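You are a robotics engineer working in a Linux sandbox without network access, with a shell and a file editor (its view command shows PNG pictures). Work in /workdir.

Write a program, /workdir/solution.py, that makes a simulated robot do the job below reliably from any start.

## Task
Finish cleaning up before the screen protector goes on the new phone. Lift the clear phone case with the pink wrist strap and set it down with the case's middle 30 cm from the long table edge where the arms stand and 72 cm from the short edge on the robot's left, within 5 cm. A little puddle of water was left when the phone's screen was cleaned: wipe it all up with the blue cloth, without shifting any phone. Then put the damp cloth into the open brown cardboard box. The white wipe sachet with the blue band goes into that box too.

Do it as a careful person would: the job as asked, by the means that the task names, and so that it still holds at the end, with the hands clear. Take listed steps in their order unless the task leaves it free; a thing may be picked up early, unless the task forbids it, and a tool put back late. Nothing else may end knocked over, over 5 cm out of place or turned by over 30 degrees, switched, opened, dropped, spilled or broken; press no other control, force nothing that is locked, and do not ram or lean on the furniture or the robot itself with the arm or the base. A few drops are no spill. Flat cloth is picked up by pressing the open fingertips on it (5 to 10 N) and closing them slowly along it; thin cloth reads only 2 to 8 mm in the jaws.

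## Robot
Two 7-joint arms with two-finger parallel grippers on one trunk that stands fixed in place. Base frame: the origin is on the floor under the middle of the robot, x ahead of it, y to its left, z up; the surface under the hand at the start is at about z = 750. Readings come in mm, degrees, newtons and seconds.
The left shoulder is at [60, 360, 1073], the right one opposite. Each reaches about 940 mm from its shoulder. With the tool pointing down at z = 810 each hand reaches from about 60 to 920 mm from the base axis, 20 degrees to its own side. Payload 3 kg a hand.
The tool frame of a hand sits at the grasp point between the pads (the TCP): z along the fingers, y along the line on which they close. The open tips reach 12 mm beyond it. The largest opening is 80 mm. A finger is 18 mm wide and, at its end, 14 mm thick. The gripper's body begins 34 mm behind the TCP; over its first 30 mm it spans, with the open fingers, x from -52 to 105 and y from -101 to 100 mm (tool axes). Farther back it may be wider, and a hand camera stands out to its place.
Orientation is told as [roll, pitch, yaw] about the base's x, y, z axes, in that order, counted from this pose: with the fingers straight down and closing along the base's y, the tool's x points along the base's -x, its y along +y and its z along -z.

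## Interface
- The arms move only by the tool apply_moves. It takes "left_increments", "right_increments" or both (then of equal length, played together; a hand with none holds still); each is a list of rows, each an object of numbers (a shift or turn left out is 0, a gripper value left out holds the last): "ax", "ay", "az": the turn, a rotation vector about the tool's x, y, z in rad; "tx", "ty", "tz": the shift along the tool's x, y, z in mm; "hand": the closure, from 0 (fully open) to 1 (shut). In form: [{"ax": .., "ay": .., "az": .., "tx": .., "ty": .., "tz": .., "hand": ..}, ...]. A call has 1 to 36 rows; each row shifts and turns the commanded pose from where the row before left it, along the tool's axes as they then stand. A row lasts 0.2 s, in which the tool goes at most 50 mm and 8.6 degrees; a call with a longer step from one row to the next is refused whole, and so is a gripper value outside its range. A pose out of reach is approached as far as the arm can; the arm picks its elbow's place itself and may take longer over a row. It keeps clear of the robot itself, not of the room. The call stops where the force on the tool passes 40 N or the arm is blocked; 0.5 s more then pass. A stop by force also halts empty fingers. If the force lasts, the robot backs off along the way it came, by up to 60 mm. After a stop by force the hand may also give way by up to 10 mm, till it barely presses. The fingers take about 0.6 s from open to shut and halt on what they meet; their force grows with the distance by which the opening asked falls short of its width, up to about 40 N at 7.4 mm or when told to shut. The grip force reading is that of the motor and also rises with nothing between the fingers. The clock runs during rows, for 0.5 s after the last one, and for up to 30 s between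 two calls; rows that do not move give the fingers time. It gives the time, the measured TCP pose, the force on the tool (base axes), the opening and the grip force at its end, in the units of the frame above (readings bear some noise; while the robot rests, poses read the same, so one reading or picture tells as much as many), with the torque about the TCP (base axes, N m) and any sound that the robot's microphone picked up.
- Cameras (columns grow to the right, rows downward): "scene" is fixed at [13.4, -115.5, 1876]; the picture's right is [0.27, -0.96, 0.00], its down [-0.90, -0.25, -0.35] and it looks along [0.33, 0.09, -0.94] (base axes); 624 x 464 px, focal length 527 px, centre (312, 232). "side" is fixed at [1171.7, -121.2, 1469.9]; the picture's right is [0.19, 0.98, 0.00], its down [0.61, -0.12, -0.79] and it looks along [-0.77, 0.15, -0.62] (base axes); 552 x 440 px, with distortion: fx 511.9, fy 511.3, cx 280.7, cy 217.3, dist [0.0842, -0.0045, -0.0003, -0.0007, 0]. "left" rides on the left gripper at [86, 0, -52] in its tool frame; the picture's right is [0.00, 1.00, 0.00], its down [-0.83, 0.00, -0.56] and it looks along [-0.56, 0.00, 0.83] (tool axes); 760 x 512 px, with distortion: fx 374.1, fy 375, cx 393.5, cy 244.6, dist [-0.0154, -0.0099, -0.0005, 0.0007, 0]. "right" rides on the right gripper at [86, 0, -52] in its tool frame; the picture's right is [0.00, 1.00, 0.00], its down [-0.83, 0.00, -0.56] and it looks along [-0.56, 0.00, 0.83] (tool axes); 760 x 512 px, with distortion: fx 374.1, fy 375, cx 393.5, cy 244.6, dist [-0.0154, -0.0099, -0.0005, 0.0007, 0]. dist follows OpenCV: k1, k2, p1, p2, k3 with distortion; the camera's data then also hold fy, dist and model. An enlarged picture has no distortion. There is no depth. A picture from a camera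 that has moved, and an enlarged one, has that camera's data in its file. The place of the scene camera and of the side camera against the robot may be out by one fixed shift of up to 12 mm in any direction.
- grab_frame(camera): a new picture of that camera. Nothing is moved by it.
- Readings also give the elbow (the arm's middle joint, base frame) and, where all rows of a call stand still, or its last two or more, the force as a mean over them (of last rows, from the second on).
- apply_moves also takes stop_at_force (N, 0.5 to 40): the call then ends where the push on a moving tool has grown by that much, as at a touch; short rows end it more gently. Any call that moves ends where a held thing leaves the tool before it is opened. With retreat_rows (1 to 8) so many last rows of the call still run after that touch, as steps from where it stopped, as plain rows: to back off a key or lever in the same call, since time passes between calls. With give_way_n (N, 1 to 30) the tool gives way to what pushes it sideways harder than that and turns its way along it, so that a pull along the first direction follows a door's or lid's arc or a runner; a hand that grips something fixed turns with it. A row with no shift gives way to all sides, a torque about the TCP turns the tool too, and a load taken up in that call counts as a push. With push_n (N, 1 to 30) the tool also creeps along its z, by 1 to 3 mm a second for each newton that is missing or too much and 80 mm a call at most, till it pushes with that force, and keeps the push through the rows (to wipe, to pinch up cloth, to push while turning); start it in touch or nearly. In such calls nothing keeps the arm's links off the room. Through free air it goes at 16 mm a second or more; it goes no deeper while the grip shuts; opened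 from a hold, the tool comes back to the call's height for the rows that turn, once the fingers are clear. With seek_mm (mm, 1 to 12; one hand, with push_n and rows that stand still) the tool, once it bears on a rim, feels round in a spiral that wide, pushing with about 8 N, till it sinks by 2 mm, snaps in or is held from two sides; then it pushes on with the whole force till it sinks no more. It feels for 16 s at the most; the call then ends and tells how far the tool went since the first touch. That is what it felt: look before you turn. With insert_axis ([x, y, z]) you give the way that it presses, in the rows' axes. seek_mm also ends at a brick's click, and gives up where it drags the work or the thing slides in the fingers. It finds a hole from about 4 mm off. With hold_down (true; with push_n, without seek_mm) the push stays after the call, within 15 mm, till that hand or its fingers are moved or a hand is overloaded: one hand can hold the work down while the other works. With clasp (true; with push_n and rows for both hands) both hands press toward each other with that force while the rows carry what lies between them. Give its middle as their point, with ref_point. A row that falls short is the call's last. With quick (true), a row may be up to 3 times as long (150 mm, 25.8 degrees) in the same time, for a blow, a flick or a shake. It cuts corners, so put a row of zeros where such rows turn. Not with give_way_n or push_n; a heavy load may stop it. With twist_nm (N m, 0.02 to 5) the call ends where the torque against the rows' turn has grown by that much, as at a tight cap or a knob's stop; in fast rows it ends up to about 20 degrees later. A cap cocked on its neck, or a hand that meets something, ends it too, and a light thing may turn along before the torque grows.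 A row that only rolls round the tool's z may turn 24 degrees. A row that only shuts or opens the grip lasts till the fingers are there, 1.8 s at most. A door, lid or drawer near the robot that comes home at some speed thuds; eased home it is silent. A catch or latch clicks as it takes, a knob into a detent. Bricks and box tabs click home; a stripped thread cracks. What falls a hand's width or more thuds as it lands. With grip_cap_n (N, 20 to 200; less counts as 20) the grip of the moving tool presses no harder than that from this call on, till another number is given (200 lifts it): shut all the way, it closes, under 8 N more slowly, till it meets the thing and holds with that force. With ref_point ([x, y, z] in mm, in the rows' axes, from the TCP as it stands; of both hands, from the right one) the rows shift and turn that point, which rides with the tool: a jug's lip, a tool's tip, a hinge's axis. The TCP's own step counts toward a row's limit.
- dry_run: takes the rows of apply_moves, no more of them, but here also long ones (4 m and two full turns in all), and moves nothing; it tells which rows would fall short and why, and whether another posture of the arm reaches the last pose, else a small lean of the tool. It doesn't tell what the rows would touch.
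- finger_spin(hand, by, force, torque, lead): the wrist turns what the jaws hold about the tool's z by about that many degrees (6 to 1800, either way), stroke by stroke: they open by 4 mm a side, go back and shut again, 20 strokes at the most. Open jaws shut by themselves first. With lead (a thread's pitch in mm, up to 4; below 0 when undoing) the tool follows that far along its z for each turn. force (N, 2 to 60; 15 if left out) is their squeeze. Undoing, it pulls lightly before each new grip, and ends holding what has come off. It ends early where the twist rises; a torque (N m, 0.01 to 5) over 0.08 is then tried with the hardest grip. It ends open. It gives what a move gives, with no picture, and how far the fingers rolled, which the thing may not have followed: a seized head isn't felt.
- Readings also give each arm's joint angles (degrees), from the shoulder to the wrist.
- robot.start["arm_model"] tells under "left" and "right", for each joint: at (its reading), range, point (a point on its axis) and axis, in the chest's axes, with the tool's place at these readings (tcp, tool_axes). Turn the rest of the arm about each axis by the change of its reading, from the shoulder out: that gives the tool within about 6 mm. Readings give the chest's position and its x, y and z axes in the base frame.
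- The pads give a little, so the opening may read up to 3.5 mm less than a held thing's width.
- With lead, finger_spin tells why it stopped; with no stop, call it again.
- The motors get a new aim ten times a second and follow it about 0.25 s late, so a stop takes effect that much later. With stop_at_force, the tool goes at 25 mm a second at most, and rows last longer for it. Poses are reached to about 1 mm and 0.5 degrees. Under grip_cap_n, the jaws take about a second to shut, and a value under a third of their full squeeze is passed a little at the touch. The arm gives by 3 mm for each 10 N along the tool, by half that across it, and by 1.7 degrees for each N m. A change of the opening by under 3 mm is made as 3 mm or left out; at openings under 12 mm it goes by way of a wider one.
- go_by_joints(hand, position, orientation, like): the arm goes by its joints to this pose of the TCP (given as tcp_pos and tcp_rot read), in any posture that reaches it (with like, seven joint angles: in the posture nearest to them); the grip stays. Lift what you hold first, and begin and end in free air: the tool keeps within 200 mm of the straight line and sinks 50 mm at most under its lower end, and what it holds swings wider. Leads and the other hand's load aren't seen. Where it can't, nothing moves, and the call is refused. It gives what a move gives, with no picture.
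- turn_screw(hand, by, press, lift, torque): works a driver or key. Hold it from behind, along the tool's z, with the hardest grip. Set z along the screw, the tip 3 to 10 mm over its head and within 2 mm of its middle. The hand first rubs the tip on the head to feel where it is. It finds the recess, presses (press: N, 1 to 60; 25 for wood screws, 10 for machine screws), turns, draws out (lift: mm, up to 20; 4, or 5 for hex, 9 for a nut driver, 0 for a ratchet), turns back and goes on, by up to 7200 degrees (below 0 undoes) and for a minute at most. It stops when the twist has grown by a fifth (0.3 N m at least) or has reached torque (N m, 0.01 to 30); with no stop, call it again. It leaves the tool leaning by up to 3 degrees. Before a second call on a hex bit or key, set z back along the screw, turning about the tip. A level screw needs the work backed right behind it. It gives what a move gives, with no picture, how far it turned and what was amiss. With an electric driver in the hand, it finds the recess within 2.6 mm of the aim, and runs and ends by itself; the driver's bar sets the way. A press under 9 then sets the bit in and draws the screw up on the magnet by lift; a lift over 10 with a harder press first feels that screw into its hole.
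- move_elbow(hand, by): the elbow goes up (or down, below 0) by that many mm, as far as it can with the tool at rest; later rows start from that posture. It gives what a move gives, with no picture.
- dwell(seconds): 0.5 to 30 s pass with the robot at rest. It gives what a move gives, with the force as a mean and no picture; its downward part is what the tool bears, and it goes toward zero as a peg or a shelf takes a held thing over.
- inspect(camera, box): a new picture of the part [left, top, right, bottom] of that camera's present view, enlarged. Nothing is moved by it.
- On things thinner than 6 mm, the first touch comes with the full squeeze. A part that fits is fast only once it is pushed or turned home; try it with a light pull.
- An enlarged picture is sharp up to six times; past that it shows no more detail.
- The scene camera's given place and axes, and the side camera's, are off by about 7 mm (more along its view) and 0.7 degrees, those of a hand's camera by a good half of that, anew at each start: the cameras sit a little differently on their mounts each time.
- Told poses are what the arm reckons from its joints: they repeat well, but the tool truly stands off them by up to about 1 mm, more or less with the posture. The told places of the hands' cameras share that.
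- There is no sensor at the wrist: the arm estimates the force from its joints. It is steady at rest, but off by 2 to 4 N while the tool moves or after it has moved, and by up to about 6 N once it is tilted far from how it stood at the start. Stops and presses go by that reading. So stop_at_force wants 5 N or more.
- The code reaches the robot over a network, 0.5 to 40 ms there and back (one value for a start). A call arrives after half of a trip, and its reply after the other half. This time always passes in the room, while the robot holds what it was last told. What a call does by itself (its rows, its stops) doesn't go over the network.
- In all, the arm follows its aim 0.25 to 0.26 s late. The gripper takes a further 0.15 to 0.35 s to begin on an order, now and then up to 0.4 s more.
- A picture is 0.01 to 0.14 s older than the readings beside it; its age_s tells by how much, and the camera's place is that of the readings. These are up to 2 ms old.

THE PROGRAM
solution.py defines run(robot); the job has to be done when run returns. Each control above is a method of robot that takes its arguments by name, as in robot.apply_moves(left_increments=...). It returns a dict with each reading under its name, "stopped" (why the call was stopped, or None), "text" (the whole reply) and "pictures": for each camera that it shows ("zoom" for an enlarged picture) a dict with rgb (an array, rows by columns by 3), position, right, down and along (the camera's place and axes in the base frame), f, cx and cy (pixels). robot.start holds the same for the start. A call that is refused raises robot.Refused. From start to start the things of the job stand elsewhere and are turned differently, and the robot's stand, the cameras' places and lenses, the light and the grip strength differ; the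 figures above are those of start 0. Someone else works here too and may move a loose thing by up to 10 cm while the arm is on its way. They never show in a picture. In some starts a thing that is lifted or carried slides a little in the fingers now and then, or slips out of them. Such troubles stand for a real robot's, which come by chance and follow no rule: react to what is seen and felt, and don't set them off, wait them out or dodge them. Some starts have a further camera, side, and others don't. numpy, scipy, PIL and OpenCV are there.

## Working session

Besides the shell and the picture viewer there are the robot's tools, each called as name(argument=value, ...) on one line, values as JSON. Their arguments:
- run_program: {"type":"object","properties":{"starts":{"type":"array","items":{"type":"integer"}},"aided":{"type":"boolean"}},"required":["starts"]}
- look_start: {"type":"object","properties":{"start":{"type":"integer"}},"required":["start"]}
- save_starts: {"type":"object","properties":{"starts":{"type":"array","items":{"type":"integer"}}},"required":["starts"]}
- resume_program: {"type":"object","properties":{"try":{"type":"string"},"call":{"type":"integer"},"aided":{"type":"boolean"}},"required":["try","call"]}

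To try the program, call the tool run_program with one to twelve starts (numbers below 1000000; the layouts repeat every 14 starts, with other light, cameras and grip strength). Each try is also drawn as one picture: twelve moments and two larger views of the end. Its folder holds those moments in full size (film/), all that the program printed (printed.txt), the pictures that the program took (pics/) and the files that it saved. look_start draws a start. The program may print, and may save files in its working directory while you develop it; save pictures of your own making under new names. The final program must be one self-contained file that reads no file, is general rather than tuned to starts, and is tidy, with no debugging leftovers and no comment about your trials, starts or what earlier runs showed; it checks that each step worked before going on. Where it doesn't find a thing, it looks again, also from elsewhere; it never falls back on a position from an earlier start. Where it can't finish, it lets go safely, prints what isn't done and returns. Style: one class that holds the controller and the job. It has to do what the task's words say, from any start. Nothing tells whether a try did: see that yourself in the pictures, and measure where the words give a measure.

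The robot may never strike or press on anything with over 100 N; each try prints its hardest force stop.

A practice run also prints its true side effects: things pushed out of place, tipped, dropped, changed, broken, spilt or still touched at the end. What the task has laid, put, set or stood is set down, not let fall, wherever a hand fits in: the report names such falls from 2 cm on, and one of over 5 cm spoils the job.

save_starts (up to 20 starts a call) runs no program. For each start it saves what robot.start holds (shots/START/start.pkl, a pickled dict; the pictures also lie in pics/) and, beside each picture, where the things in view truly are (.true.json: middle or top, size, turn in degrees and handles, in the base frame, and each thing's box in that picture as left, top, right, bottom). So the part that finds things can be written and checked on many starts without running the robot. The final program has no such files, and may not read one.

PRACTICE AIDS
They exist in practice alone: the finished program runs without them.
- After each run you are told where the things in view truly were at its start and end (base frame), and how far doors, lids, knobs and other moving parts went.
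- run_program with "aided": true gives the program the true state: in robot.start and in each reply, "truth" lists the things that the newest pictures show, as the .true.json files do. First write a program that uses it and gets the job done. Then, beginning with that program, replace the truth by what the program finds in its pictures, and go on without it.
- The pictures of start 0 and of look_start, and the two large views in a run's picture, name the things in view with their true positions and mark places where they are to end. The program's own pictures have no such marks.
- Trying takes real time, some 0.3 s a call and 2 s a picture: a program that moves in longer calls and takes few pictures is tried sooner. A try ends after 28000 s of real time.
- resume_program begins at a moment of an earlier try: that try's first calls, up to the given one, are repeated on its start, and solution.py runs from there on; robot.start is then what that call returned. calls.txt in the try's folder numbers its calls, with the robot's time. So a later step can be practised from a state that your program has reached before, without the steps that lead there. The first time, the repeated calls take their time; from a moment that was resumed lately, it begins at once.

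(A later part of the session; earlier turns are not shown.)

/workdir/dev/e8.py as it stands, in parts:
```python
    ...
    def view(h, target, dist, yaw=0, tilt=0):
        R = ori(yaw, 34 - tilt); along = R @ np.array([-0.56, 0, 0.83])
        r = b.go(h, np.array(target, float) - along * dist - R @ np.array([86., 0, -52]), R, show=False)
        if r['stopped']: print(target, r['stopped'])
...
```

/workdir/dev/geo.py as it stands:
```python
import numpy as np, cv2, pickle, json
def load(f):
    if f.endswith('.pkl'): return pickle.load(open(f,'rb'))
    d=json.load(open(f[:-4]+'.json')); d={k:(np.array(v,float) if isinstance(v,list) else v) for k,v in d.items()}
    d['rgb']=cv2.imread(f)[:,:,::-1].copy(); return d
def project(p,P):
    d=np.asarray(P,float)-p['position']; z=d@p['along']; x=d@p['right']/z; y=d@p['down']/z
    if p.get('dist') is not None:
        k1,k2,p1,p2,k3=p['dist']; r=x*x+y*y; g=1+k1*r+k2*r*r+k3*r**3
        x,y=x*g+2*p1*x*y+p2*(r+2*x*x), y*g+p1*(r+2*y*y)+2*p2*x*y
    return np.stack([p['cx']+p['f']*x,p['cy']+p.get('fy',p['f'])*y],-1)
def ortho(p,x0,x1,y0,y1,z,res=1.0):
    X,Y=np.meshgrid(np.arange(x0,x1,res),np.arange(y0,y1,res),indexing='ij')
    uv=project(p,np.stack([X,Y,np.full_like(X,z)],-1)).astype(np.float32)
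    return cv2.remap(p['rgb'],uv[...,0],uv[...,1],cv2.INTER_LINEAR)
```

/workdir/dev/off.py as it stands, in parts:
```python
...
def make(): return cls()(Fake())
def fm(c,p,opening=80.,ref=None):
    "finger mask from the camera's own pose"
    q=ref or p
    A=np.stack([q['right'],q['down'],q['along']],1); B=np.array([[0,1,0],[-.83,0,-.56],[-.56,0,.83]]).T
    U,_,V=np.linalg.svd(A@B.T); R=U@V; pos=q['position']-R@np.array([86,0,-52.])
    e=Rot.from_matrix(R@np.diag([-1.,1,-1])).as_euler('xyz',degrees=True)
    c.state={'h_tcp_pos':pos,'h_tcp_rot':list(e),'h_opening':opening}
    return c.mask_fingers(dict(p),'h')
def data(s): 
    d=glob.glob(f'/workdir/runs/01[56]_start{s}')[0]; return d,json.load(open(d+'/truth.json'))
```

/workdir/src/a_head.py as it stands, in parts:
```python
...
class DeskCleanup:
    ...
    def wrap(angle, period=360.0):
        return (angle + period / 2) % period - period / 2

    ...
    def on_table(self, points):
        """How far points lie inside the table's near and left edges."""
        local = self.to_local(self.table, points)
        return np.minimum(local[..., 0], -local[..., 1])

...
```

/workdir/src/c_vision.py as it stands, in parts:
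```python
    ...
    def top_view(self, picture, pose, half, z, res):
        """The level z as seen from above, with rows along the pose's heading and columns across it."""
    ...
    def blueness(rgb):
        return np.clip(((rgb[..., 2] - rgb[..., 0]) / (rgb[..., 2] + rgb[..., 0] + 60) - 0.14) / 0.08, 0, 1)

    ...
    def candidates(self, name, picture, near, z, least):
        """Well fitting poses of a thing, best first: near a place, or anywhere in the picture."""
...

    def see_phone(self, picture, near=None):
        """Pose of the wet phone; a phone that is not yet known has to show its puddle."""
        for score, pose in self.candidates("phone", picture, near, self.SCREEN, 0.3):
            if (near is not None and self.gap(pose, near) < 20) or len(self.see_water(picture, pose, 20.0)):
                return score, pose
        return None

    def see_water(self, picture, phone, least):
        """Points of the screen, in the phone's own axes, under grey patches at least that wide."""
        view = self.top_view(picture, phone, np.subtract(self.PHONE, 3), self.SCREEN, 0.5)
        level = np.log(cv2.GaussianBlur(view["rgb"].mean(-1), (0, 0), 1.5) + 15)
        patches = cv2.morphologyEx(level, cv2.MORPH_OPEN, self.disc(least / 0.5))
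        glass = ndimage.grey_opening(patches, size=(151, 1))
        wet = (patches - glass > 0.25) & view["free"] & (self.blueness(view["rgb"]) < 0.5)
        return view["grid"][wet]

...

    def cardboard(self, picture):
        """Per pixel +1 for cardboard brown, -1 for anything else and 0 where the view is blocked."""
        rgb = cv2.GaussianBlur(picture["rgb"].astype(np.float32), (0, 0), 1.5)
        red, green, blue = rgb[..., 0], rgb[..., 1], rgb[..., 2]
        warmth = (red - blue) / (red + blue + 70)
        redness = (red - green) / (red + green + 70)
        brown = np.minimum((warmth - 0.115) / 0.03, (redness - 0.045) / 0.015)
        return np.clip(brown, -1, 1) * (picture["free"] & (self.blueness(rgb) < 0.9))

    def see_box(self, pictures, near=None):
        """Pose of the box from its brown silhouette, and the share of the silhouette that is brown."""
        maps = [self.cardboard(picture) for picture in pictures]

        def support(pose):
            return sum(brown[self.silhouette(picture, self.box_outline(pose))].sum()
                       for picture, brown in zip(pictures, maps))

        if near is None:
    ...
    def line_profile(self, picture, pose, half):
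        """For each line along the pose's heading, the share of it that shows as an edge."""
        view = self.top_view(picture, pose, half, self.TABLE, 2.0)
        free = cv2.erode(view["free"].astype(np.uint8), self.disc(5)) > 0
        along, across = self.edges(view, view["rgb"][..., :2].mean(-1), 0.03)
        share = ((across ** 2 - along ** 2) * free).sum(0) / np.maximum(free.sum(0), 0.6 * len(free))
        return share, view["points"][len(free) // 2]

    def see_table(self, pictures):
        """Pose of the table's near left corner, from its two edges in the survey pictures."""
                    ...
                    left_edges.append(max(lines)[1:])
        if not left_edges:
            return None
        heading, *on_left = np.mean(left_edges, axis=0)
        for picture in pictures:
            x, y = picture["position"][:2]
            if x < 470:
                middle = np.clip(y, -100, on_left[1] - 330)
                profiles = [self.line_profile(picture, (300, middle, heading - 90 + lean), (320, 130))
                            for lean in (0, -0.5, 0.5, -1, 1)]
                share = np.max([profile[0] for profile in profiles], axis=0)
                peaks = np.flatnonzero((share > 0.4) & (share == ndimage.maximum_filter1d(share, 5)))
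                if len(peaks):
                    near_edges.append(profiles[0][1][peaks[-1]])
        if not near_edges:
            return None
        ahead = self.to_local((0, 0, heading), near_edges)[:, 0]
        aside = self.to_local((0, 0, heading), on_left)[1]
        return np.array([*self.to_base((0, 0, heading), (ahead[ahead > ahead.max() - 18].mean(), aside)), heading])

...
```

```bash
cd /workdir && cat dev/off.py dev/t1.py dev/t2.py dev/mont.py; cat dev/base.py
```

```text
import sys, glob, json, pickle, time, numpy as np, cv2
sys.path.insert(0,'/workdir/dev')
from geo import load
from scipy.spatial.transform import Rotation as Rot
def cls():
    ns={}; exec(''.join(open(f).read() for f in sorted(glob.glob('/workdir/src/[a-z]_*.py'))),ns); return ns['DeskCleanup']
class Fake: start={}; Refused=ValueError
def make(): return cls()(Fake())
def fm(c,p,opening=80.,ref=None):
    "finger mask from the camera's own pose"
    q=ref or p
    A=np.stack([q['right'],q['down'],q['along']],1); B=np.array([[0,1,0],[-.83,0,-.56],[-.56,0,.83]]).T
    U,_,V=np.linalg.svd(A@B.T); R=U@V; pos=q['position']-R@np.array([86,0,-52.])
    e=Rot.from_matrix(R@np.diag([-1.,1,-1])).as_euler('xyz',degrees=True)
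    c.state={'h_tcp_pos':pos,'h_tcp_rot':list(e),'h_opening':opening}
    return c.mask_fingers(dict(p),'h')
def data(s): 
    d=glob.glob(f'/workdir/runs/01[56]_start{s}')[0]; return d,json.load(open(d+'/truth.json'))
from off import *
c=make()
for s in range(14,28):
    d,T=data(s); t0=time.time()
    P=[fm(c,load(f'{d}/{n}.pkl')) for n in ('L1','L2','R1','R2')]; t=T['R2']
    ph=t['new phone']['centre']; ex,ey=ph[0]-200,ph[1]+300
    c.table=c.see_table(P); out=f'{s} table {np.round(c.table-[ex,ey,0],1)}'
    b=t['open cardboard box']
    def db(p): return None if p is None else np.round([p[0]-b['centre'][0],p[1]-b['centre'][1],c.wrap(p[2]-b['yaw'],180)])
    box=c.see_box(P); out+=f' box {db(box)} close {db(c.see_box([fm(c,load(d+"/box.pkl"))],box))}'
    print(out,'%.1fs'%(time.time()-t0))
    for name,key,f,off,per in (('case','clear phone case',c.see_case,90,360),('phone','new phone',c.see_phone,90,180),('cloth','microfibre cloth',c.see_cloth,0,90),('sachet','wet wipe sachet',c.see_sachet,90,360)):
        o=[]
        for p in P:
            r=f(p); g=t[key]
            o.append('-' if r is None else '%.2f(%.0f,%.0f,%.0f)'%(r[0],r[1][0]-g['centre'][0],r[1][1]-g['centre'][1],c.wrap(r[1][2]-g.get('yaw',0)-off,per)))
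        print('    ',name,' '.join(o),'%.1fs'%(time.time()-t0))
from off import *
c=make()
for s in range(14,28):
    d,T=data(s); b=T['box']['open cardboard box']; pose=np.array([*b['centre'][:2],b['yaw']])
    o=[]
    for n in ('L2','R2'):
        p=fm(c,load(f'{d}/{n}.pkl')); m=c.silhouette(p,c.box_outline(pose)).astype(np.uint8)
        i=(cv2.erode(m,c.disc(17))>0)&p['free']; r=(cv2.dilate(m,c.disc(61))>cv2.dilate(m,c.disc(21)))&p['free']
        rgb=cv2.GaussianBlur(p['rgb'].astype(np.float32),(0,0),1.5); R,G,B=rgb.transpose(2,0,1)
        w=(R-B)/(R+B+70); q=(R-G)/(R+G+70)
        o.append('in w%s q%s out w%s q%s'%tuple(np.round(100*np.percentile(a[k],pp)).astype(int) for k,pp in ((i,[5,50]),(r,[50,90])) for a in (w,q)))
    print(s,*o)
import sys, cv2, numpy as np
out, cols, scale = sys.argv[1], int(sys.argv[2]), float(sys.argv[3])
ims=[cv2.imread(f) for f in sys.argv[4:]]
h=max(i.shape[0] for i in ims); w=max(i.shape[1] for i in ims)
o=[]
for f,i in zip(sys.argv[4:],ims):
    c=np.zeros((h,w,3),np.uint8); c[:i.shape[0],:i.shape[1]]=i
    c=cv2.resize(c,None,fx=scale,fy=scale,interpolation=cv2.INTER_AREA if scale<1 else cv2.INTER_CUBIC)
    p=f.split('/'); cv2.putText(c,(p[-2][-10:]+'/' if len(p)>1 else '')+p[-1][:-4],(4,14),0,0.45,(0,255,255),1); o.append(c)
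while len(o)%cols: o.append(o[0]*0)
cv2.imwrite(out,np.vstack([np.hstack(o[i:i+cols]) for i in range(0,len(o),cols)]))
import numpy as np, cv2, pickle, os
from scipy.spatial.transform import Rotation as Rot
R0 = np.diag([-1.0, 1.0, -1.0])
def ori(yaw=0, pitch=0, roll=0):
    return Rot.from_euler('xyz', [roll, pitch, yaw], degrees=True).as_matrix() @ R0
class B:
    def __init__(s, robot):
        s.r = robot; s.last = robot.start; s.cmd = {}; s.n = 0; s.truth = {}
        s.note(robot.start)
        for h in ('left', 'right'): s.cmd[h] = s.pose(h)
    def note(s, r):
        if 'left_tcp_pos' in r: s.last = r
        t = r.get('truth')
        if t:
            if isinstance(t, dict): t = t.get('things', t)
            try:
                for a in t: s.truth[a['name']] = a
            except Exception as e: print('truth', type(t), str(t)[:500])
        return r
    def pose(s, h):
        a = s.last[h + '_tcp_rot']
        return np.array(s.last[h + '_tcp_pos'], float), ori(a[2], a[1], a[0])
    def rows(s, p0, Ra, p1, Rb, step=45, turn=8):
        rv = Rot.from_matrix(Ra.T @ Rb).as_rotvec()
        n = int(max(1, np.ceil(np.linalg.norm(p1 - p0) / step), np.ceil(np.degrees(np.linalg.norm(rv)) / turn)))
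        out = []; R = Ra
        for i in range(n):
            t = R.T @ (p1 - p0) / n; a = rv / n
            out.append(dict(tx=float(t[0]), ty=float(t[1]), tz=float(t[2]), ax=float(a[0]), ay=float(a[1]), az=float(a[2])))
            R = R @ Rot.from_rotvec(a).as_matrix()
        return out
    def do(s, h, rows, **kw):
        r = s.note(s.r.apply_moves(**{h + '_increments': rows}, **kw))
        return r
    def go(s, h, p, R=None, hand=None, step=45, turn=8, show=True, **kw):
        p0, Ra = s.pose(h)
        if R is None: R = Ra
        rows = s.rows(p0, Ra, np.array(p, float), R, step, turn)
        if hand is not None: rows[0]['hand'] = hand
        for i in range(0, len(rows), 36):
            r = s.do(h, rows[i:i + 36], **kw)
            if r['stopped']: break
        if show: s.show(h, 'go %s' % np.round(p, 1))
        return r
    def show(s, h, tag=''):
        r = s.last
        print(tag, '->', r['clock'], r[h + '_tcp_pos'], r[h + '_tcp_rot'], 'F', r[h + '_contact_force'], 'open', r[h + '_opening'], r[h + '_grip_force'], r['stopped'] or '')
    def pic(s, cam, name=None, box=None):
        r = s.note(s.r.grab_frame(camera=cam) if box is None else s.r.inspect(camera=cam, box=box))
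        p = r['pictures'][cam if box is None else 'zoom']
        if name: pickle.dump(p, open(name + '.pkl', 'wb')); cv2.imwrite(name + '.png', p['rgb'][:, :, ::-1])
        return p
    def view(s, h, target, dist, yaw=0, tilt=0):
        R = ori(yaw, 34 - tilt)
        along = R @ np.array([-0.56, 0, 0.83])
        cam = np.array(target, float) - along * dist
        return s.go(h, cam - R @ np.array([86., 0, -52]), R)
    def grip(s, h, opening, n=1, **kw):
        c0 = 1 - s.last[h + '_opening'] / 80; c1 = 1 - opening / 80
        rows = [dict(hand=float(np.clip(c0 + (c1 - c0) * (i + 1) / n, 0, 1))) for i in range(n)]
        r = s.do(h, rows, **kw); s.show(h, 'grip %s' % opening); return r
    def touch(s, h, depth, f=5, step=1.0):
        p, R = s.pose(h)
        return s.go(h, p - [0, 0, depth], R, step=step, stop_at_force=f)
    def rel(s, h, d, **kw):
        p, R = s.pose(h)
        return s.go(h, p + np.array(d, float), R, **kw)
    def zoom(s, cam, p, half, name):
        c = s.r.start['pictures'][cam]
        d = np.array(p) - c['position']; z = d @ c['along']
        u = c['cx'] + c['f'] * (d @ c['right']) / z; v = c['cy'] + c['f'] * (d @ c['down']) / z
        k = c['f'] * half / z; H, W = c['rgb'].shape[:2]
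        return s.pic(cam, name, [int(max(0, u - k * 1.25)), int(max(0, v - k)), int(min(W, u + k * 1.25)), int(min(H, v + k))])
    def tr(s, *names):
        for n in names:
            t = s.truth.get(n, {}); print('   truth', n, {k: v for k, v in t.items() if k in ('centre', 'yaw', 'tilt', 'foot_top_z', 'top_z', 'own_corners')})
```

```bash
cd /workdir && python3 dev/mont.py view/m1.png 4 0.5 $(for s in 14 15 16 17 18 19 20; do ls runs/015_start$s/{L2,R2}.png; done) && python3 -c "
import json
T=json.load(open('runs/015_start14/truth.json'))
print(T.keys())
for k,v in T['sachet'].items(): print(k, {a:b for a,b in v.items() if a in ('centre','yaw','size')})
"; cat dev/e8.py
```

```text
dict_keys(['L1', 'R1', 'L2', 'R2', 'box', 'case', 'case_h', 'phone', 'phone_z', 'cloth_h', 'sachet', 'sachet_h0', 'sachet_h830', 'sachet_h785'])
clear phone case {'centre': [572.0, 334.0, 758.0], 'size': [85.0, 173.0, 11.0], 'yaw': -133.0}
clear middle patch {'size': [200.0, 260.0], 'yaw': -90.0}
wet wipe sachet {'centre': [282.0, -119.0, 751.0], 'size': [55.0, 50.0, 3.0], 'yaw': -116.0}
open cardboard box {'centre': [573.0, -20.0, 815.0], 'size': [245.0, 188.0, 130.0], 'yaw': -90.0}
microfibre cloth {'centre': [344.0, 318.0, 751.0]}
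felt squeegee {'centre': [760.0, -185.0, 753.0], 'size': [70.0, 55.0, 6.0], 'yaw': -78.0}
screen protector {'centre': [536.0, 354.0, 751.0], 'size': [72.0, 160.0, 0.0], 'yaw': -170.0}
backing film {'centre': [540.0, 355.0, 751.0], 'size': [79.0, 160.0, 0.0], 'yaw': -170.0}
paper sleeve {'centre': [534.0, 369.0, 752.0]}
new phone {'centre': [400.0, 150.0, 755.0], 'size': [76.0, 164.0, 10.0], 'yaw': -90.0}
new phone volume down key {'centre': [433.0, 112.0, 756.0]}
new phone volume up key {'centre': [448.0, 112.0, 756.0]}
square card {'centre': [300.0, -608.0, 750.0], 'size': [62.0, 54.0, 1.0], 'yaw': -80.0}
clear wrapper {'centre': [433.0, -583.0, 752.0]}
star card {'centre': [360.0, -513.0, 751.0], 'size': [86.0, 49.0, 1.0], 'yaw': -90.0}
spare card holder {'centre': [481.0, -691.0, 751.0], 'size': [132.0, 63.0, 3.0], 'yaw': 97.0}
trapezium card {'centre': [336.0, -491.0, 750.0], 'size': [62.0, 58.0, 1.0], 'yaw': -85.0}
circle card {'centre': [400.0, -503.0, 750.0], 'size': [52.0, 46.0, 1.0], 'yaw': -90.0}
triangle card {'centre': [420.0, -481.0, 751.0], 'size': [54.0, 57.0, 1.0], 'yaw': -54.0}
fitting tray {'centre': [785.0, -20.0, 756.0], 'size': [97.0, 185.0, 12.0], 'yaw': -2.0}
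wrist strap {'centre': [643.0, 203.0, 754.0]}
strap collar {'centre': [647.0, 258.0, 756.0]}
silicone phone case {'centre': [800.0, 325.0, 755.0], 'size': [81.0, 169.0, 11.0], 'yaw': -9.0}
blue phone {'centre': [800.0, 325.0, 755.0], 'size': [76.0, 164.0, 10.0], 'yaw': -9.0}
dry wipe sachet {'centre': [835.0, 155.0, 751.0], 'size': [55.0, 50.0, 3.0], 'yaw': -100.0}
strap ring {'centre': [640.0, 275.0, 756.0]}
new phone power key {'centre': [412.0, 112.0, 756.0]}
card holder {'centre': [462.0, -457.0, 752.0], 'size': [132.0, 63.0, 3.0], 'yaw': -92.0}
import json
def run(robot):
    b = B(robot); L = 'left'; Rr = 'right'; T = {}
    def pic(cam, name, box=None):
        p = b.pic(cam, name, box); T[name] = dict(b.truth); return p
    def view(h, target, dist, yaw=0, tilt=0):
        R = ori(yaw, 34 - tilt); along = R @ np.array([-0.56, 0, 0.83])
        r = b.go(h, np.array(target, float) - along * dist - R @ np.array([86., 0, -52]), R, show=False)
        if r['stopped']: print(target, r['stopped'])
    def go(h, p, R, **k):
        r = b.go(h, p, R, show=False, **k)
        if r['stopped']: print(p, r['stopped'])
    view(L, [380, 250, 750], 520); view(Rr, [380, -250, 750], 520); pic(L, 'L1'); pic(Rr, 'R1')
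    view(L, [620, 200, 750], 560, 0, 12); view(Rr, [620, -250, 750], 560, 0, 12); pic(L, 'L2'); pic(Rr, 'R2')
    go(Rr, [330, -650, 1150], ori(-30))
    bx = np.array(b.truth['open cardboard box']['centre'])
    view(L, [bx[0], bx[1], 750], 450); pic(L, 'box')
    c = np.array(b.truth['clear phone case']['centre']); n = np.array([.682, .731, 0]); l = np.array([.731, -.682, 0])
    view(L, c + [20, 0, 0], 300); pic(L, 'case')
    g = c + 41 * n + 25 * l
    go(L, [g[0], g[1], 830], ori(-43), hand=1 - 30 / 80); pic(L, 'case_h')
    go(L, [g[0], g[1], 980], ori(0), hand=0)
    c = np.array(b.truth['new phone']['centre'])
    view(L, c, 280); pic(L, 'phone'); pic(L, 'phone_z', [300, 110, 490, 380])
    c = np.array(b.truth['microfibre cloth']['centre'])
    go(L, [c[0], c[1], 950], ori(0)); go(L, [c[0], c[1], 850], ori(0)); pic(L, 'cloth_h')
    go(L, [450, 400, 1100], ori(0))
    c = np.array(b.truth['wet wipe sachet']['centre'])
    go(Rr, [c[0], c[1], 1100], ori(0))
    view(Rr, c, 280); pic(Rr, 'sachet')
    c = np.array(b.truth['wet wipe sachet']['centre'])
    go(Rr, [c[0], c[1], 920], ori(0)); pic(Rr, 'sachet_h0')
    for z in (830, 785):
        c = np.array(b.truth['wet wipe sachet']['centre'])
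        if bx[0] - c[0] > 190:
            go(Rr, [c[0], c[1], z], ori(0)); pic(Rr, 'sachet_h%d' % z)
    go(Rr, [c[0], c[1], 950], ori(0))
    json.dump(T, open('truth.json', 'w'))
```

View /workdir/view/m1.png

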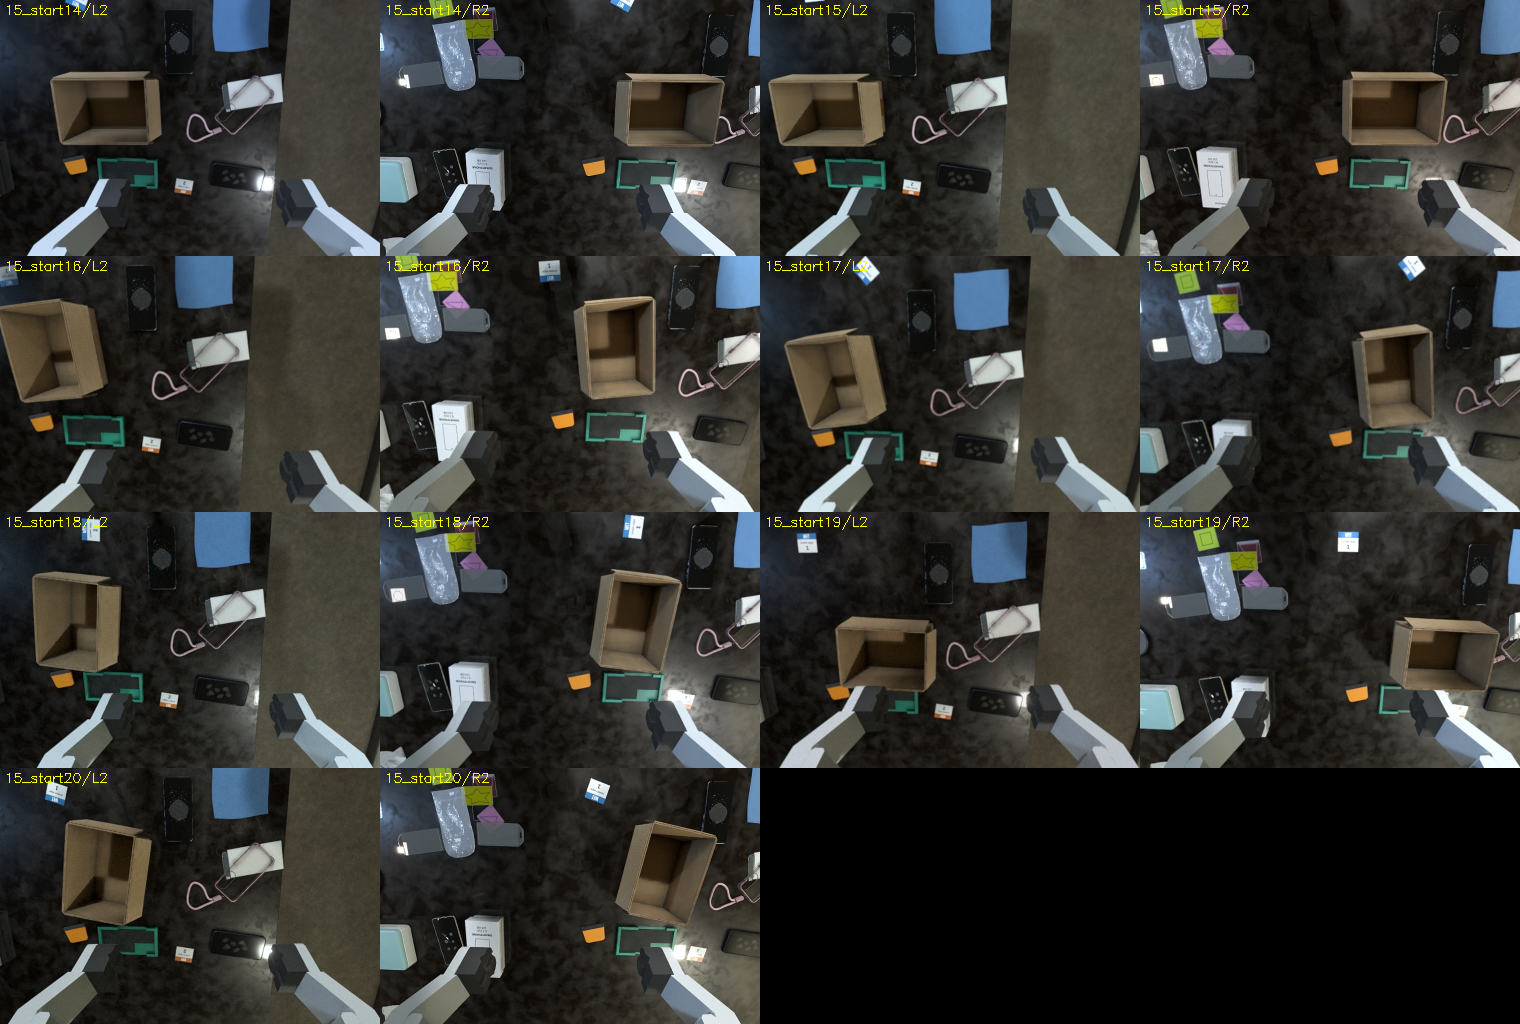

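```bash
cd /workdir && python3 - <<'E'
import re
s=open('src/c_vision.py').read()
old=s[s.index('    def cardboard(self, picture):'):s.index('    def see_box(')]
new='''    def cardboard(self, picture):
        """Per pixel +1 for cardboard brown, -1 for anything else and 0 where the table is not in view."""
        rgb = cv2.GaussianBlur(picture["rgb"].astype(np.float32), (0, 0), 1.5)
        red, blue = rgb[..., 0], rgb[..., 2]
        rows, columns = np.indices(red.shape)
        rays = (picture["along"] * picture["f"] + np.multiply.outer(columns - picture["cx"], picture["right"])
                + np.multiply.outer(rows - picture["cy"], picture["down"]))
        sink = np.maximum(-rays[..., 2:], 1.0) / (picture["position"][2] - self.TABLE)
        shown = picture["free"] & (self.on_table(picture["position"][:2] + rays[..., :2] / sink) > 8)
        warmth = (red - blue) / (red + blue + 70)
        usual = np.percentile(warmth[shown], 40) if shown.any() else 0.0
        return np.clip((warmth - usual - 0.065) / 0.025, -1, 1) * (shown & (self.blueness(rgb) < 0.9))

'''
s=s.replace(old,new); open('src/c_vision.py','w').write(s)
E
cat > dev/t3.py <<'E'
from off import *
c=make(); ims=[]
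for s in range(14,28):
    d,T=data(s); t0=time.time()
    P=[fm(c,load(f'{d}/{n}.pkl')) for n in ('L1','L2','R1','R2')]; t=T['sachet']
    ph=t['new phone']['centre']; ex,ey=ph[0]-200,ph[1]+300
    c.table=c.see_table(P); out=f'{s} table {np.round(c.table-[ex,ey,0],1)} %.1fs'%(time.time()-t0)
    b=t['open cardboard box']
    def db(p): return None if p is None else np.round([p[0]-b['centre'][0],p[1]-b['centre'][1],c.wrap(p[2]-b['yaw'],180)])
    B=fm(c,load(d+"/box.pkl"))
    box=c.see_box(P); out+=f' box {db(box)} close {db(c.see_box([B],box))}'
    print(out,'%.1fs'%(time.time()-t0))
    for p in (P[1],P[3],B): ims.append(cv2.resize(((c.cardboard(p)+1)*127).astype(np.uint8),None,fx=.33,fy=.33))
cv2.imwrite('view/m1.png',np.vstack([np.hstack(ims[i:i+6]) for i in range(0,42,6)]))
E
python3 dev/t3.py
```

```text
14 table [ 6.8  5.8 -0.8] 1.4s box [-2.  0. -1.] close [-2.  1. -0.] 2.8s
15 table [ 8.4  0.2 -0.5] 1.2s box [-1.  9.  0.] close [ 4. -2.  0.] 2.1s
16 table [ 3.4  6.2 -0.5] 0.9s box [-2. -1.  0.] close [ 0.  0. -0.] 1.7s
17 table [ 6. -3.  0.] 0.9s box [5. 0. 0.] close [ 5. -1. -0.] 1.7s
18 table [ 8.8  3.6 -0.2] 0.9s box [6. 5. 0.] close [ 4.  3. -0.] 2.0s
19 table [-0.9 -4.4  0.2] 1.2s box [-3.  0.  1.] close [-5. -1.  0.] 2.2s
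20 table [ 2.9  5.2 -0.5] 1.1s box [ 0. -3.  1.] close [-2. -2.  0.] 2.2s
21 table [  3. -10.   0.] 0.9s box [2. 2. 1.] close [ 1. -3.  2.] 1.9s
22 table [220.   0.   0.] 1.3s box [-2.  7.  0.] close [-3.  2.  1.] 2.6s
23 table [ 5.4  0.2 -0.5] 0.9s box [0. 6. 0.] close [-1. -6.  0.] 1.7s
24 table [ 3.5  4.2 -0.8] 0.9s box [0. 2. 0.] close [-6.  4.  0.] 2.7s
25 table [ 1.7  3.4 -0.2] 1.3s box [-1.  3.  0.] close [-2.  0. -0.] 2.6s
26 table [ 1.4  0.8 -0.5] 0.9s box [-4. 13. -0.] close [-7. -3.  0.] 2.2s
27 table [ -4.9 -12.4   0.2] 1.3s box [-5. -4.  2.] close [-3. -8.  0.] 2.7s
```

View /workdir/view/m1.png

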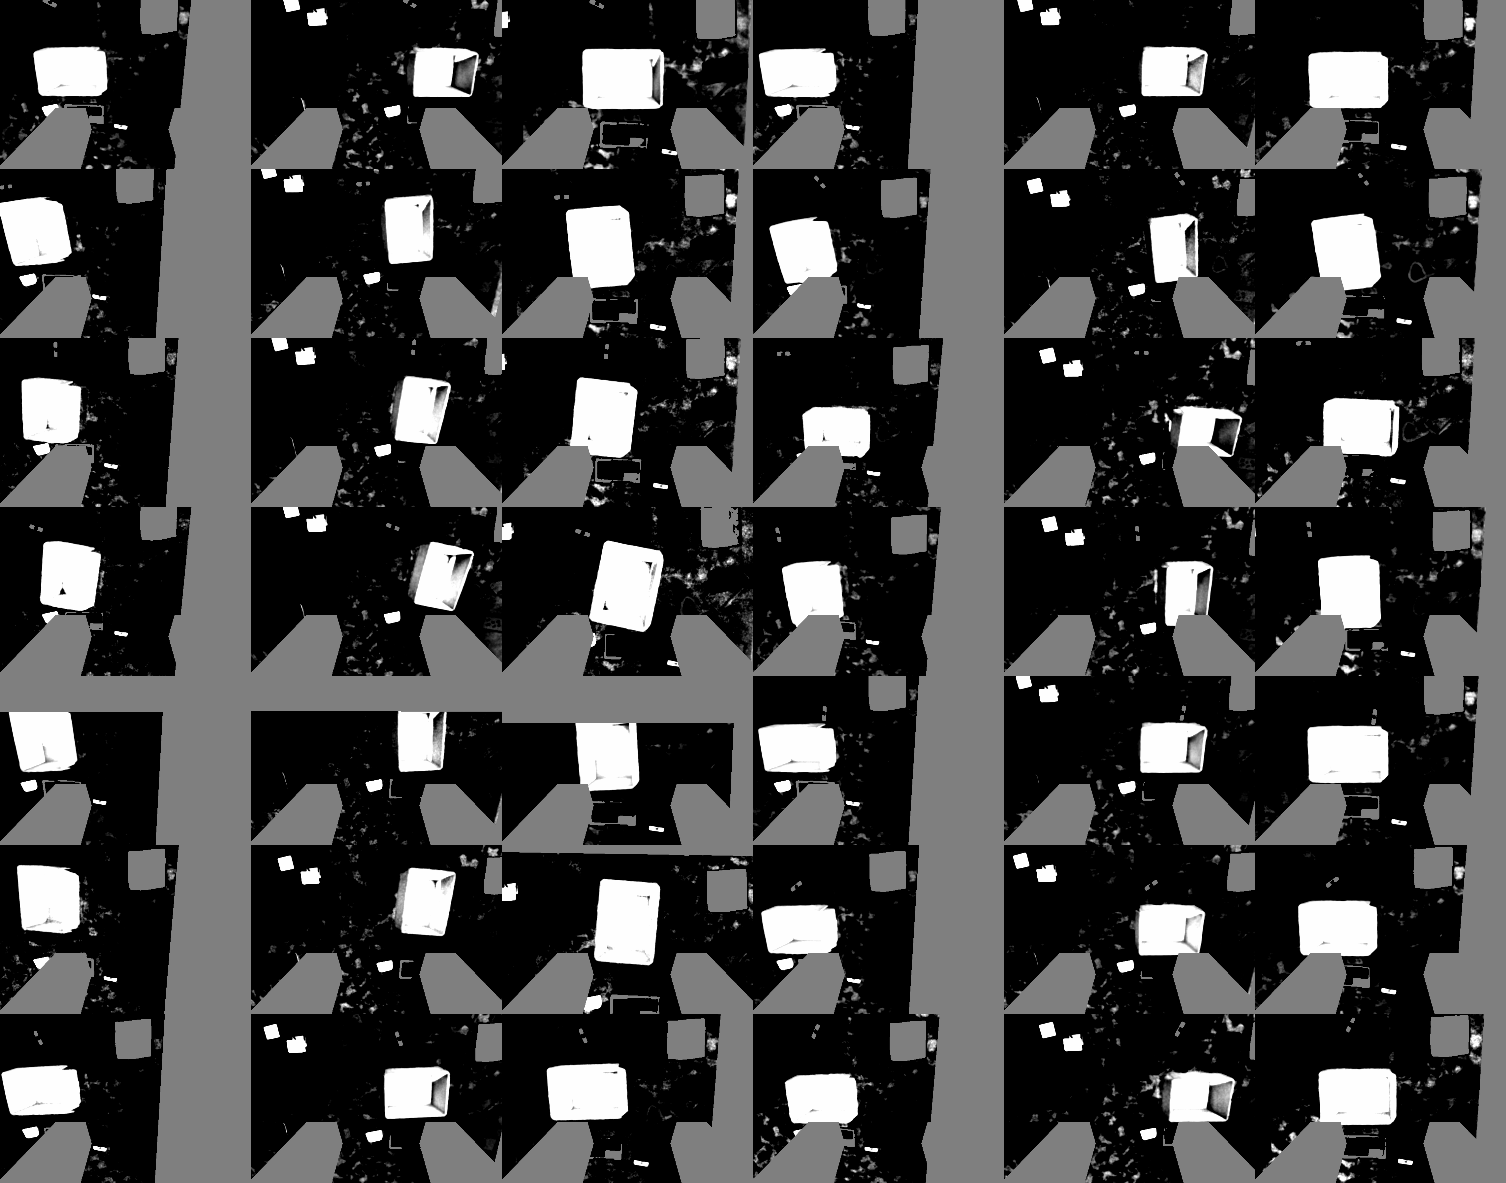

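```bash
cd /workdir && python3 dev/mont.py view/m1.png 2 1 runs/016_start22/{L1,R1}.png runs/015_start19/{L1,R1}.png && cat > dev/t4.py <<'E'
from off import *
c=make()
for s in range(14,28):
    d,T=data(s); t=T['sachet']; ph=t['new phone']['centre']; ex,ey=ph[0]-200,ph[1]+300
    for n in ('L1','R1'):
        p=fm(c,load(f'{d}/{n}.pkl')); x,y=p['position'][:2]
        middle=np.clip(y,-100,ey-330)
        pr=[c.line_profile(p,(300,middle,-90+l),(320,130)) for l in (0,-.5,.5,-1,1)]
        sh=np.max([a[0] for a in pr],0)
        from scipy import ndimage
        pk=np.flatnonzero((sh>0.25)&(sh==ndimage.maximum_filter1d(sh,5)))
        print(s,n,[(int(pr[0][1][k][0]-ex),round(sh[k],2)) for k in pk])
E
python3 dev/t4.py | sed 's/np.float..//g'
```

```text
14 L1 [(-24, (0.87)), (-14, (0.91)), (0, (0.81))]
14 R1 [(-20, (0.93)), (-10, (0.96)), (2, (0.89))]
15 L1 [(-26, (0.97)), (-16, (0.9)), (-6, (0.89)), (8, (0.77))]
15 R1 [(-22, (0.91)), (-12, (0.94)), (2, (0.89))]
16 L1 [(-20, (0.87)), (-10, (0.89)), (4, (0.75)), (226, (0.35))]
16 R1 [(-28, (0.87)), (-18, (0.96)), (-4, (0.9)), (210, (0.27))]
17 L1 [(-74, (0.95)), (-54, (0.84)), (8, (0.79))]
17 R1 [(-78, (0.29)), (-62, (0.89)), (4, (0.84))]
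18 L1 [(-26, (0.96)), (-14, (0.84)), (-6, (0.88)), (8, (0.79))]
18 R1 [(-28, (0.89)), (-18, (0.94)), (-6, (0.95)), (6, (0.89))]
19 L1 [(-76, (0.37)), (-62, (0.85)), (0, (0.79))]
19 R1 [(-78, (0.37)), (-62, (0.9)), (2, (0.85))]
20 L1 [(-24, (0.81)), (-14, (0.87)), (-2, (0.76))]
20 R1 [(-24, (0.93)), (-14, (0.96)), (0, (0.87))]
21 L1 [(-78, (0.87)), (-58, (0.86)), (4, (0.79))]
21 R1 [(-78, (0.25)), (-62, (0.9)), (2, (0.83))]
22 L1 [(-26, (0.88)), (-18, (0.89)), (-4, (0.71)), (220, (0.42))]
22 R1 [(-26, (0.9)), (-16, (0.94)), (-4, (0.87)), (222, (0.37))]
23 L1 [(-22, (0.9)), (-12, (0.87)), (2, (0.75))]
23 R1 [(-22, (0.91)), (-10, (0.94)), (2, (0.86))]
24 L1 [(-72, (0.82)), (-8, (0.75)), (136, (0.28))]
24 R1 [(-78, (0.78)), (-58, (0.91)), (6, (0.77))]
25 L1 [(-78, (0.25)), (-64, (0.84)), (0, (0.82))]
25 R1 [(-66, (0.91)), (0, (0.87))]
26 L1 [(-68, (0.83)), (-6, (0.8))]
26 R1 [(-78, (0.31)), (-62, (0.92)), (2, (0.88))]
27 L1 [(-78, (0.27)), (-62, (0.87)), (0, (0.82))]
27 R1 [(-70, (0.89)), (-6, (0.85))]
```

View /workdir/view/m1.png

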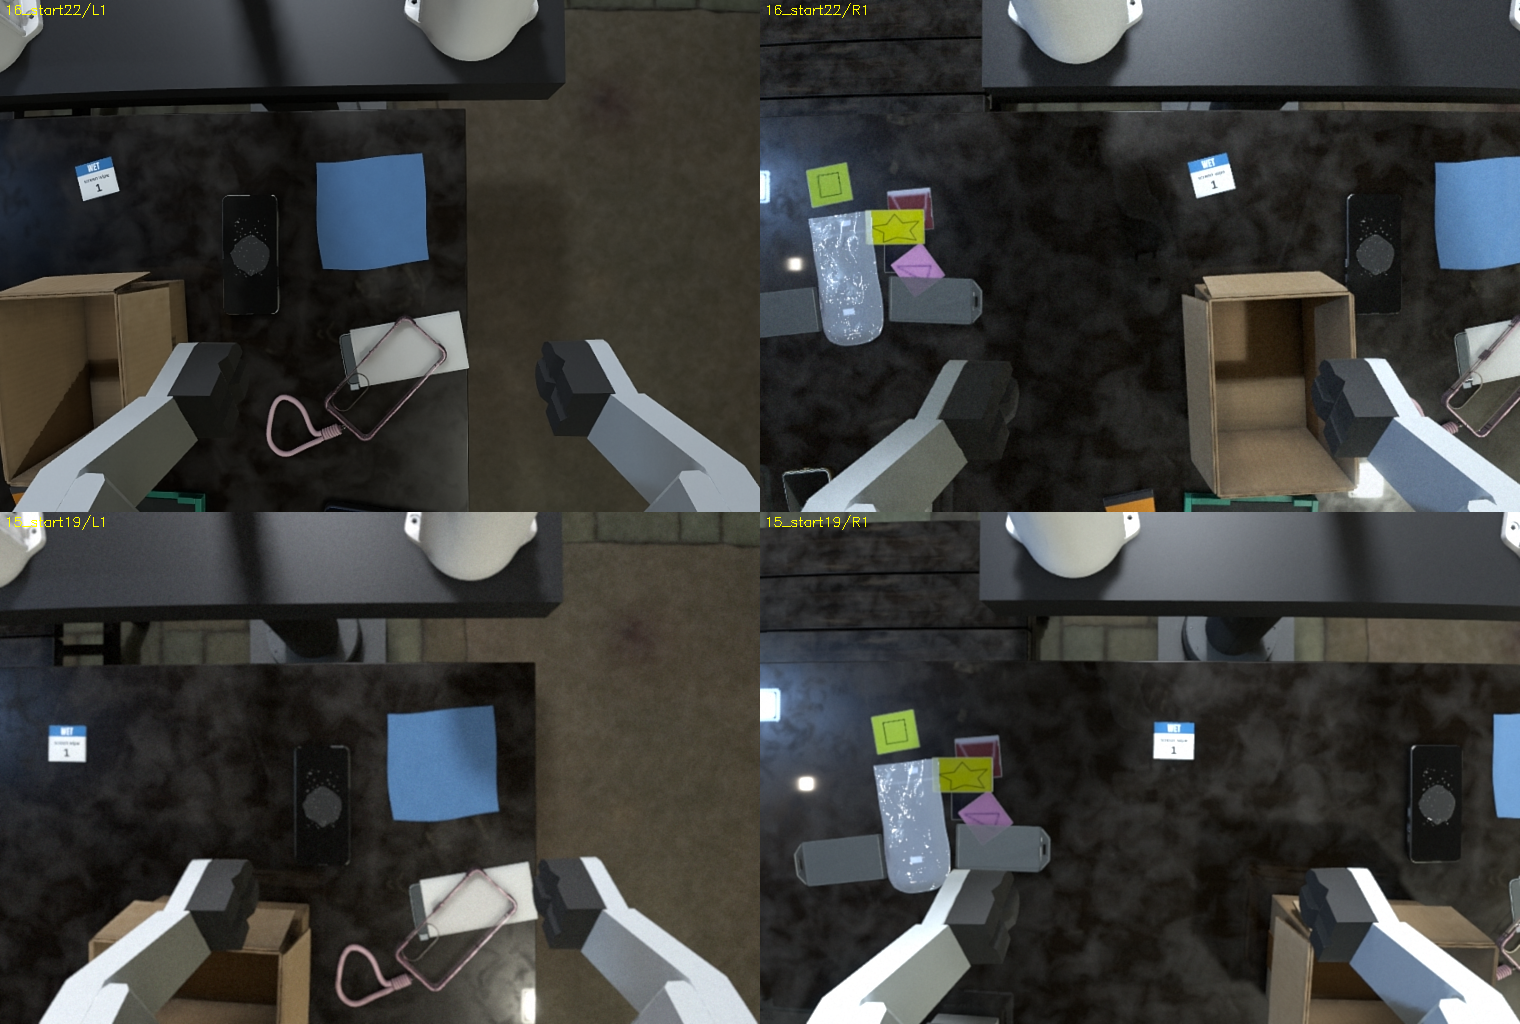

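```bash
cd /workdir && python3 - <<'E'
s=open('src/c_vision.py').read()
s=s.replace('(share > 0.4) & (share ==','(share > 0.55) & (share ==').replace('(300, middle, heading - 90 + lean), (320, 130))','(270, middle, heading - 90 + lean), (320, 110))')
old=s[s.index('    def see_phone('):s.index('    def see_water(')]
new='''    def see_phone(self, picture, near=None):
        """Pose of the wet phone; a phone that is not yet known has to show its puddle on dark glass."""
        for score, pose in self.candidates("phone", picture, near, self.SCREEN, 0.3):
            if near is not None and self.gap(pose, near) < 20:
                return score, pose
            view = self.top_view(picture, pose, np.subtract(self.PHONE, 6), self.SCREEN, 2.0)
            dark = np.percentile(view["rgb"].mean(-1), 85) < 130 and view["free"].mean() > 0.8
            if dark and len(self.see_water(picture, pose, 24.0)):
                return score, pose
        return None

'''
s=s.replace(old,new); open('src/c_vision.py','w').write(s)
E
cat > dev/t1.py <<'E'
from off import *
c=make()
for s in map(int,sys.argv[1:]):
    d,T=data(s); t0=time.time()
    P=[fm(c,load(f'{d}/{n}.pkl')) for n in ('L1','L2','R1','R2')]; t=dict(T['sachet']); t.update(T['R2'])
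    ph=t['new phone']['centre']; ex,ey=ph[0]-200,ph[1]+300
    c.table=c.see_table(P); out=f'{s} table {np.round(c.table-[ex,ey,0],1)}\n'
    for name,key,f,off,per in (('case','clear phone case',c.see_case,90,360),('phone','new phone',c.see_phone,90,180),('cloth','microfibre cloth',c.see_cloth,0,90),('sachet','wet wipe sachet',c.see_sachet,90,360)):
        o=[]
        for p in P:
            r=f(p); g=t[key]
            o.append('-' if r is None else '%.2f(%.0f,%.0f,%.0f)'%(r[0],r[1][0]-g['centre'][0],r[1][1]-g['centre'][1],c.wrap(r[1][2]-g.get('yaw',0)-off,per)))
        out+='     %s %s %.1fs\n'%(name,' '.join(o),time.time()-t0)
    print(out,end='',flush=True)
E
export OMP_NUM_THREADS=1; (python3 dev/t1.py 14 15 16 17 18 19 20 > /tmp/a.txt 2>&1 & python3 dev/t1.py 21 22 23 24 25 26 27 > /tmp/b.txt 2>&1; wait); cat /tmp/a.txt /tmp/b.txt
```

```text
14 table [ 6.8  5.8 -0.8]
     case 0.60(-0,3,-1) 0.65(-0,3,-1) - - 11.1s
     phone 0.74(-2,2,-1) 0.62(400,178,81) 0.65(-0,-16,0) 0.48(0,-15,-1) 29.5s
     cloth 5826.00(-1,2,1) 4838.00(12,2,0) 1684.00(3,-69,0) 1071.00(17,-76,9) 29.7s
     sachet 0.97(-1,3,0) 0.62(-0,3,3) 0.96(1,-10,0) 0.61(4,-10,0) 38.5s
15 table [ 8.4  0.2 -0.5]
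     case 0.57(5,-2,-0) 0.62(7,-2,-0) - 0.49(3,8,-2) 9.2s
     phone 0.59(5,2,0) 0.65(8,2,0) 0.55(-2,3,-1) 0.73(380,-785,6) 24.0s
     cloth 5690.00(5,-2,1) 5034.00(16,-2,0) 4537.00(0,-10,0) 3810.00(11,-15,5) 24.3s
     sachet 0.94(4,2,0) 0.67(512,-12,84) 0.88(-2,5,0) - 36.5s
16 table [ 3.4  6.2 -0.5]
     case 0.74(11,1,-0) 0.77(6,3,-0) - 0.51(-6,-9,-2) 11.5s
     phone 0.56(8,-2,-2) 0.67(3,2,0) 0.57(-10,-10,-1) 0.77(376,-797,7) 28.0s
     cloth 5908.00(5,1,1) 4875.00(15,3,1) 5031.00(-7,-18,0) 4123.00(6,-24,5) 28.2s
     sachet - 0.79(-1,-5,-1) 0.94(-7,-6,-1) 0.95(-6,-6,-1) 39.3s
17 table [ 6. -3.  0.]
     case 0.53(5,-1,-0) 0.51(6,-2,-0) - - 11.0s
     phone 0.57(4,4,0) 0.76(404,175,81) 0.52(-1,-0,0) 0.47(123,-107,8) 29.9s
     cloth 5644.00(5,-1,3) 5618.00(9,-2,4) 3020.00(4,-36,0) 2835.00(6,-38,0) 30.2s
     sachet 0.92(7,1,0) 0.92(9,1,0) 0.90(1,-0,0) 0.82(0,0,0) 43.1s
18 table [ 8.8  3.6 -0.2]
     case 0.55(3,4,-0) 0.59(5,3,-0) - - 11.3s
     phone 0.63(3,7,1) 0.75(404,179,81) 0.68(3,-5,0) 0.57(3,-5,0) 29.6s
     cloth 5613.00(4,4,1) 5149.00(13,2,0) 3066.00(7,-40,0) 2673.00(14,-44,6) 29.8s
     sachet 0.96(5,9,-0) 0.96(8,7,-0) 0.93(4,-4,-0) 0.92(3,-4,-0) 41.7s
19 table [-0.9 -4.4  0.2]
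     case 0.48(-4,0,-0) 0.59(-2,-2,-0) - - 9.7s
     phone - 0.59(398,176,82) 0.65(-2,-8,0) 0.53(1,-9,-1) 28.0s
     cloth 5555.00(-3,-2,4) 5523.00(-1,-4,2) 1388.00(-0,-66,0) 1113.00(12,-70,6) 28.3s
     sachet 0.91(-1,2,1) 0.93(2,0,1) 0.90(-1,-2,-0) 0.87(-0,-2,-0) 40.8s
20 table [ 2.9  5.2 -0.5]
     case 0.68(-1,3,-0) 0.73(-3,3,-0) - - 9.9s
     phone 0.54(-174,216,-89) 0.58(-1,-0,-1) - 0.50(109,-166,-11) 28.4s
     cloth 5607.00(-3,1,3) 4629.00(9,-1,0) 1404.00(1,-70,1) 1126.00(12,-72,9) 28.7s
     sachet 0.92(0,1,0) 0.94(-0,1,0) 0.94(-2,-9,-1) 0.93(-2,-9,-1) 38.2s
21 table [  3. -10.   0.]
     case - 0.48(-1,-7,0) - - 11.9s
     phone 0.61(-1,-2,0) 0.68(396,170,81) 0.63(-1,-0,0) 0.54(2,4,0) 29.3s
     cloth 5521.00(0,-7,1) 5570.00(4,-9,4) 1086.00(4,-62,0) 698.00(18,-62,6) 29.5s
     sachet 0.95(3,2,0) 0.94(4,-3,0) 0.96(-2,4,-1) 0.94(-1,7,-1) 42.0s
22 table [-4.  0.  0.]
     case 0.63(-6,1,0) 0.69(-8,-0,0) - 0.50(-6,4,-2) 12.6s
     phone 0.63(-6,1,1) 0.69(-5,-0,1) 0.45(-177,132,-89) 0.72(384,-789,7) 28.6s
     cloth 5645.00(-8,-0,1) 4554.00(7,-3,0) 4744.00(-7,-12,0) 3582.00(7,-20,5) 28.8s
     sachet 0.95(-6,-1,0) 0.63(471,-21,73) 0.91(-6,2,0) 0.64(518,-10,166) 41.0s
23 table [ 5.4  0.2 -0.5]
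     case 0.68(3,-4,-0) 0.71(2,-3,-0) - 0.45(2,7,-1) 10.2s
     phone 0.66(3,-2,0) 0.72(2,-1,0) 0.64(-2,1,1) 0.71(386,-793,7) 27.2s
     cloth 5859.00(0,-4,4) 4943.00(12,-4,0) 4834.00(1,-11,0) 3722.00(11,-20,5) 27.4s
     sachet 0.96(1,-6,-0) 0.96(0,-4,-0) 0.90(2,3,-0) 0.91(1,2,-0) 36.7s
24 table [ 3.5  4.2 -0.8]
     case 0.56(-8,1,-1) 0.62(-8,1,-0) - - 8.7s
     phone 0.59(-8,3,-1) 0.78(389,177,81) 0.55(1,-7,0) 0.58(4,-6,0) 24.9s
     cloth 5899.00(-9,1,1) 5906.00(-9,2,1) 3261.00(4,-41,0) 2793.00(12,-46,9) 25.2s
     sachet 0.94(-10,1,0) 0.64(534,-90,-80) 0.95(4,-4,0) 0.66(587,-226,-170) 38.0s
25 table [ 1.7  3.4 -0.2]
     case 0.61(0,0,-0) 0.58(-0,2,-0) - 0.49(4,6,-2) 11.7s
     phone 0.50(50,216,-81) 0.69(1,5,0) - 0.62(384,-812,7) 30.2s
     cloth 5731.00(-2,2,4) 5735.00(-0,3,1) 4864.00(4,-11,0) 4550.00(2,-14,5) 30.5s
     sachet 0.94(-2,0,0) 0.95(-1,1,0) 0.89(3,-5,0) 0.89(-4,-4,0) 40.7s
26 table [ 1.4  0.8 -0.5]
     case 0.61(-6,-2,-0) 0.58(-6,-2,-0) - 0.48(5,18,-1) 10.4s
     phone 0.56(-4,1,-1) 0.61(-5,2,0) 0.55(0,10,1) 0.62(155,-35,3) 27.8s
     cloth 5598.00(-7,-1,3) 5587.00(-6,-1,1) 4606.00(4,-5,0) 4357.00(2,-8,5) 28.2s
     sachet 0.91(-7,-2,0) 0.92(-6,-2,0) 0.92(4,5,0) 0.91(-1,5,0) 40.1s
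27 table [ -4.9 -12.4   0.2]
     case 0.45(-4,-9,-0) 0.55(-2,-9,-0) - - 10.1s
     phone 0.56(-2,-7,1) 0.69(396,167,82) 0.71(-11,1,0) 0.59(-10,4,1) 26.3s
     cloth 5666.00(-3,-10,1) 5684.00(-0,-12,2) 1019.00(-8,-62,1) 645.00(10,-63,6) 26.6s
     sachet 0.95(-0,-9,0) 0.92(0,-10,0) 0.95(-8,2,0) 0.93(-7,2,0) 38.7s
```

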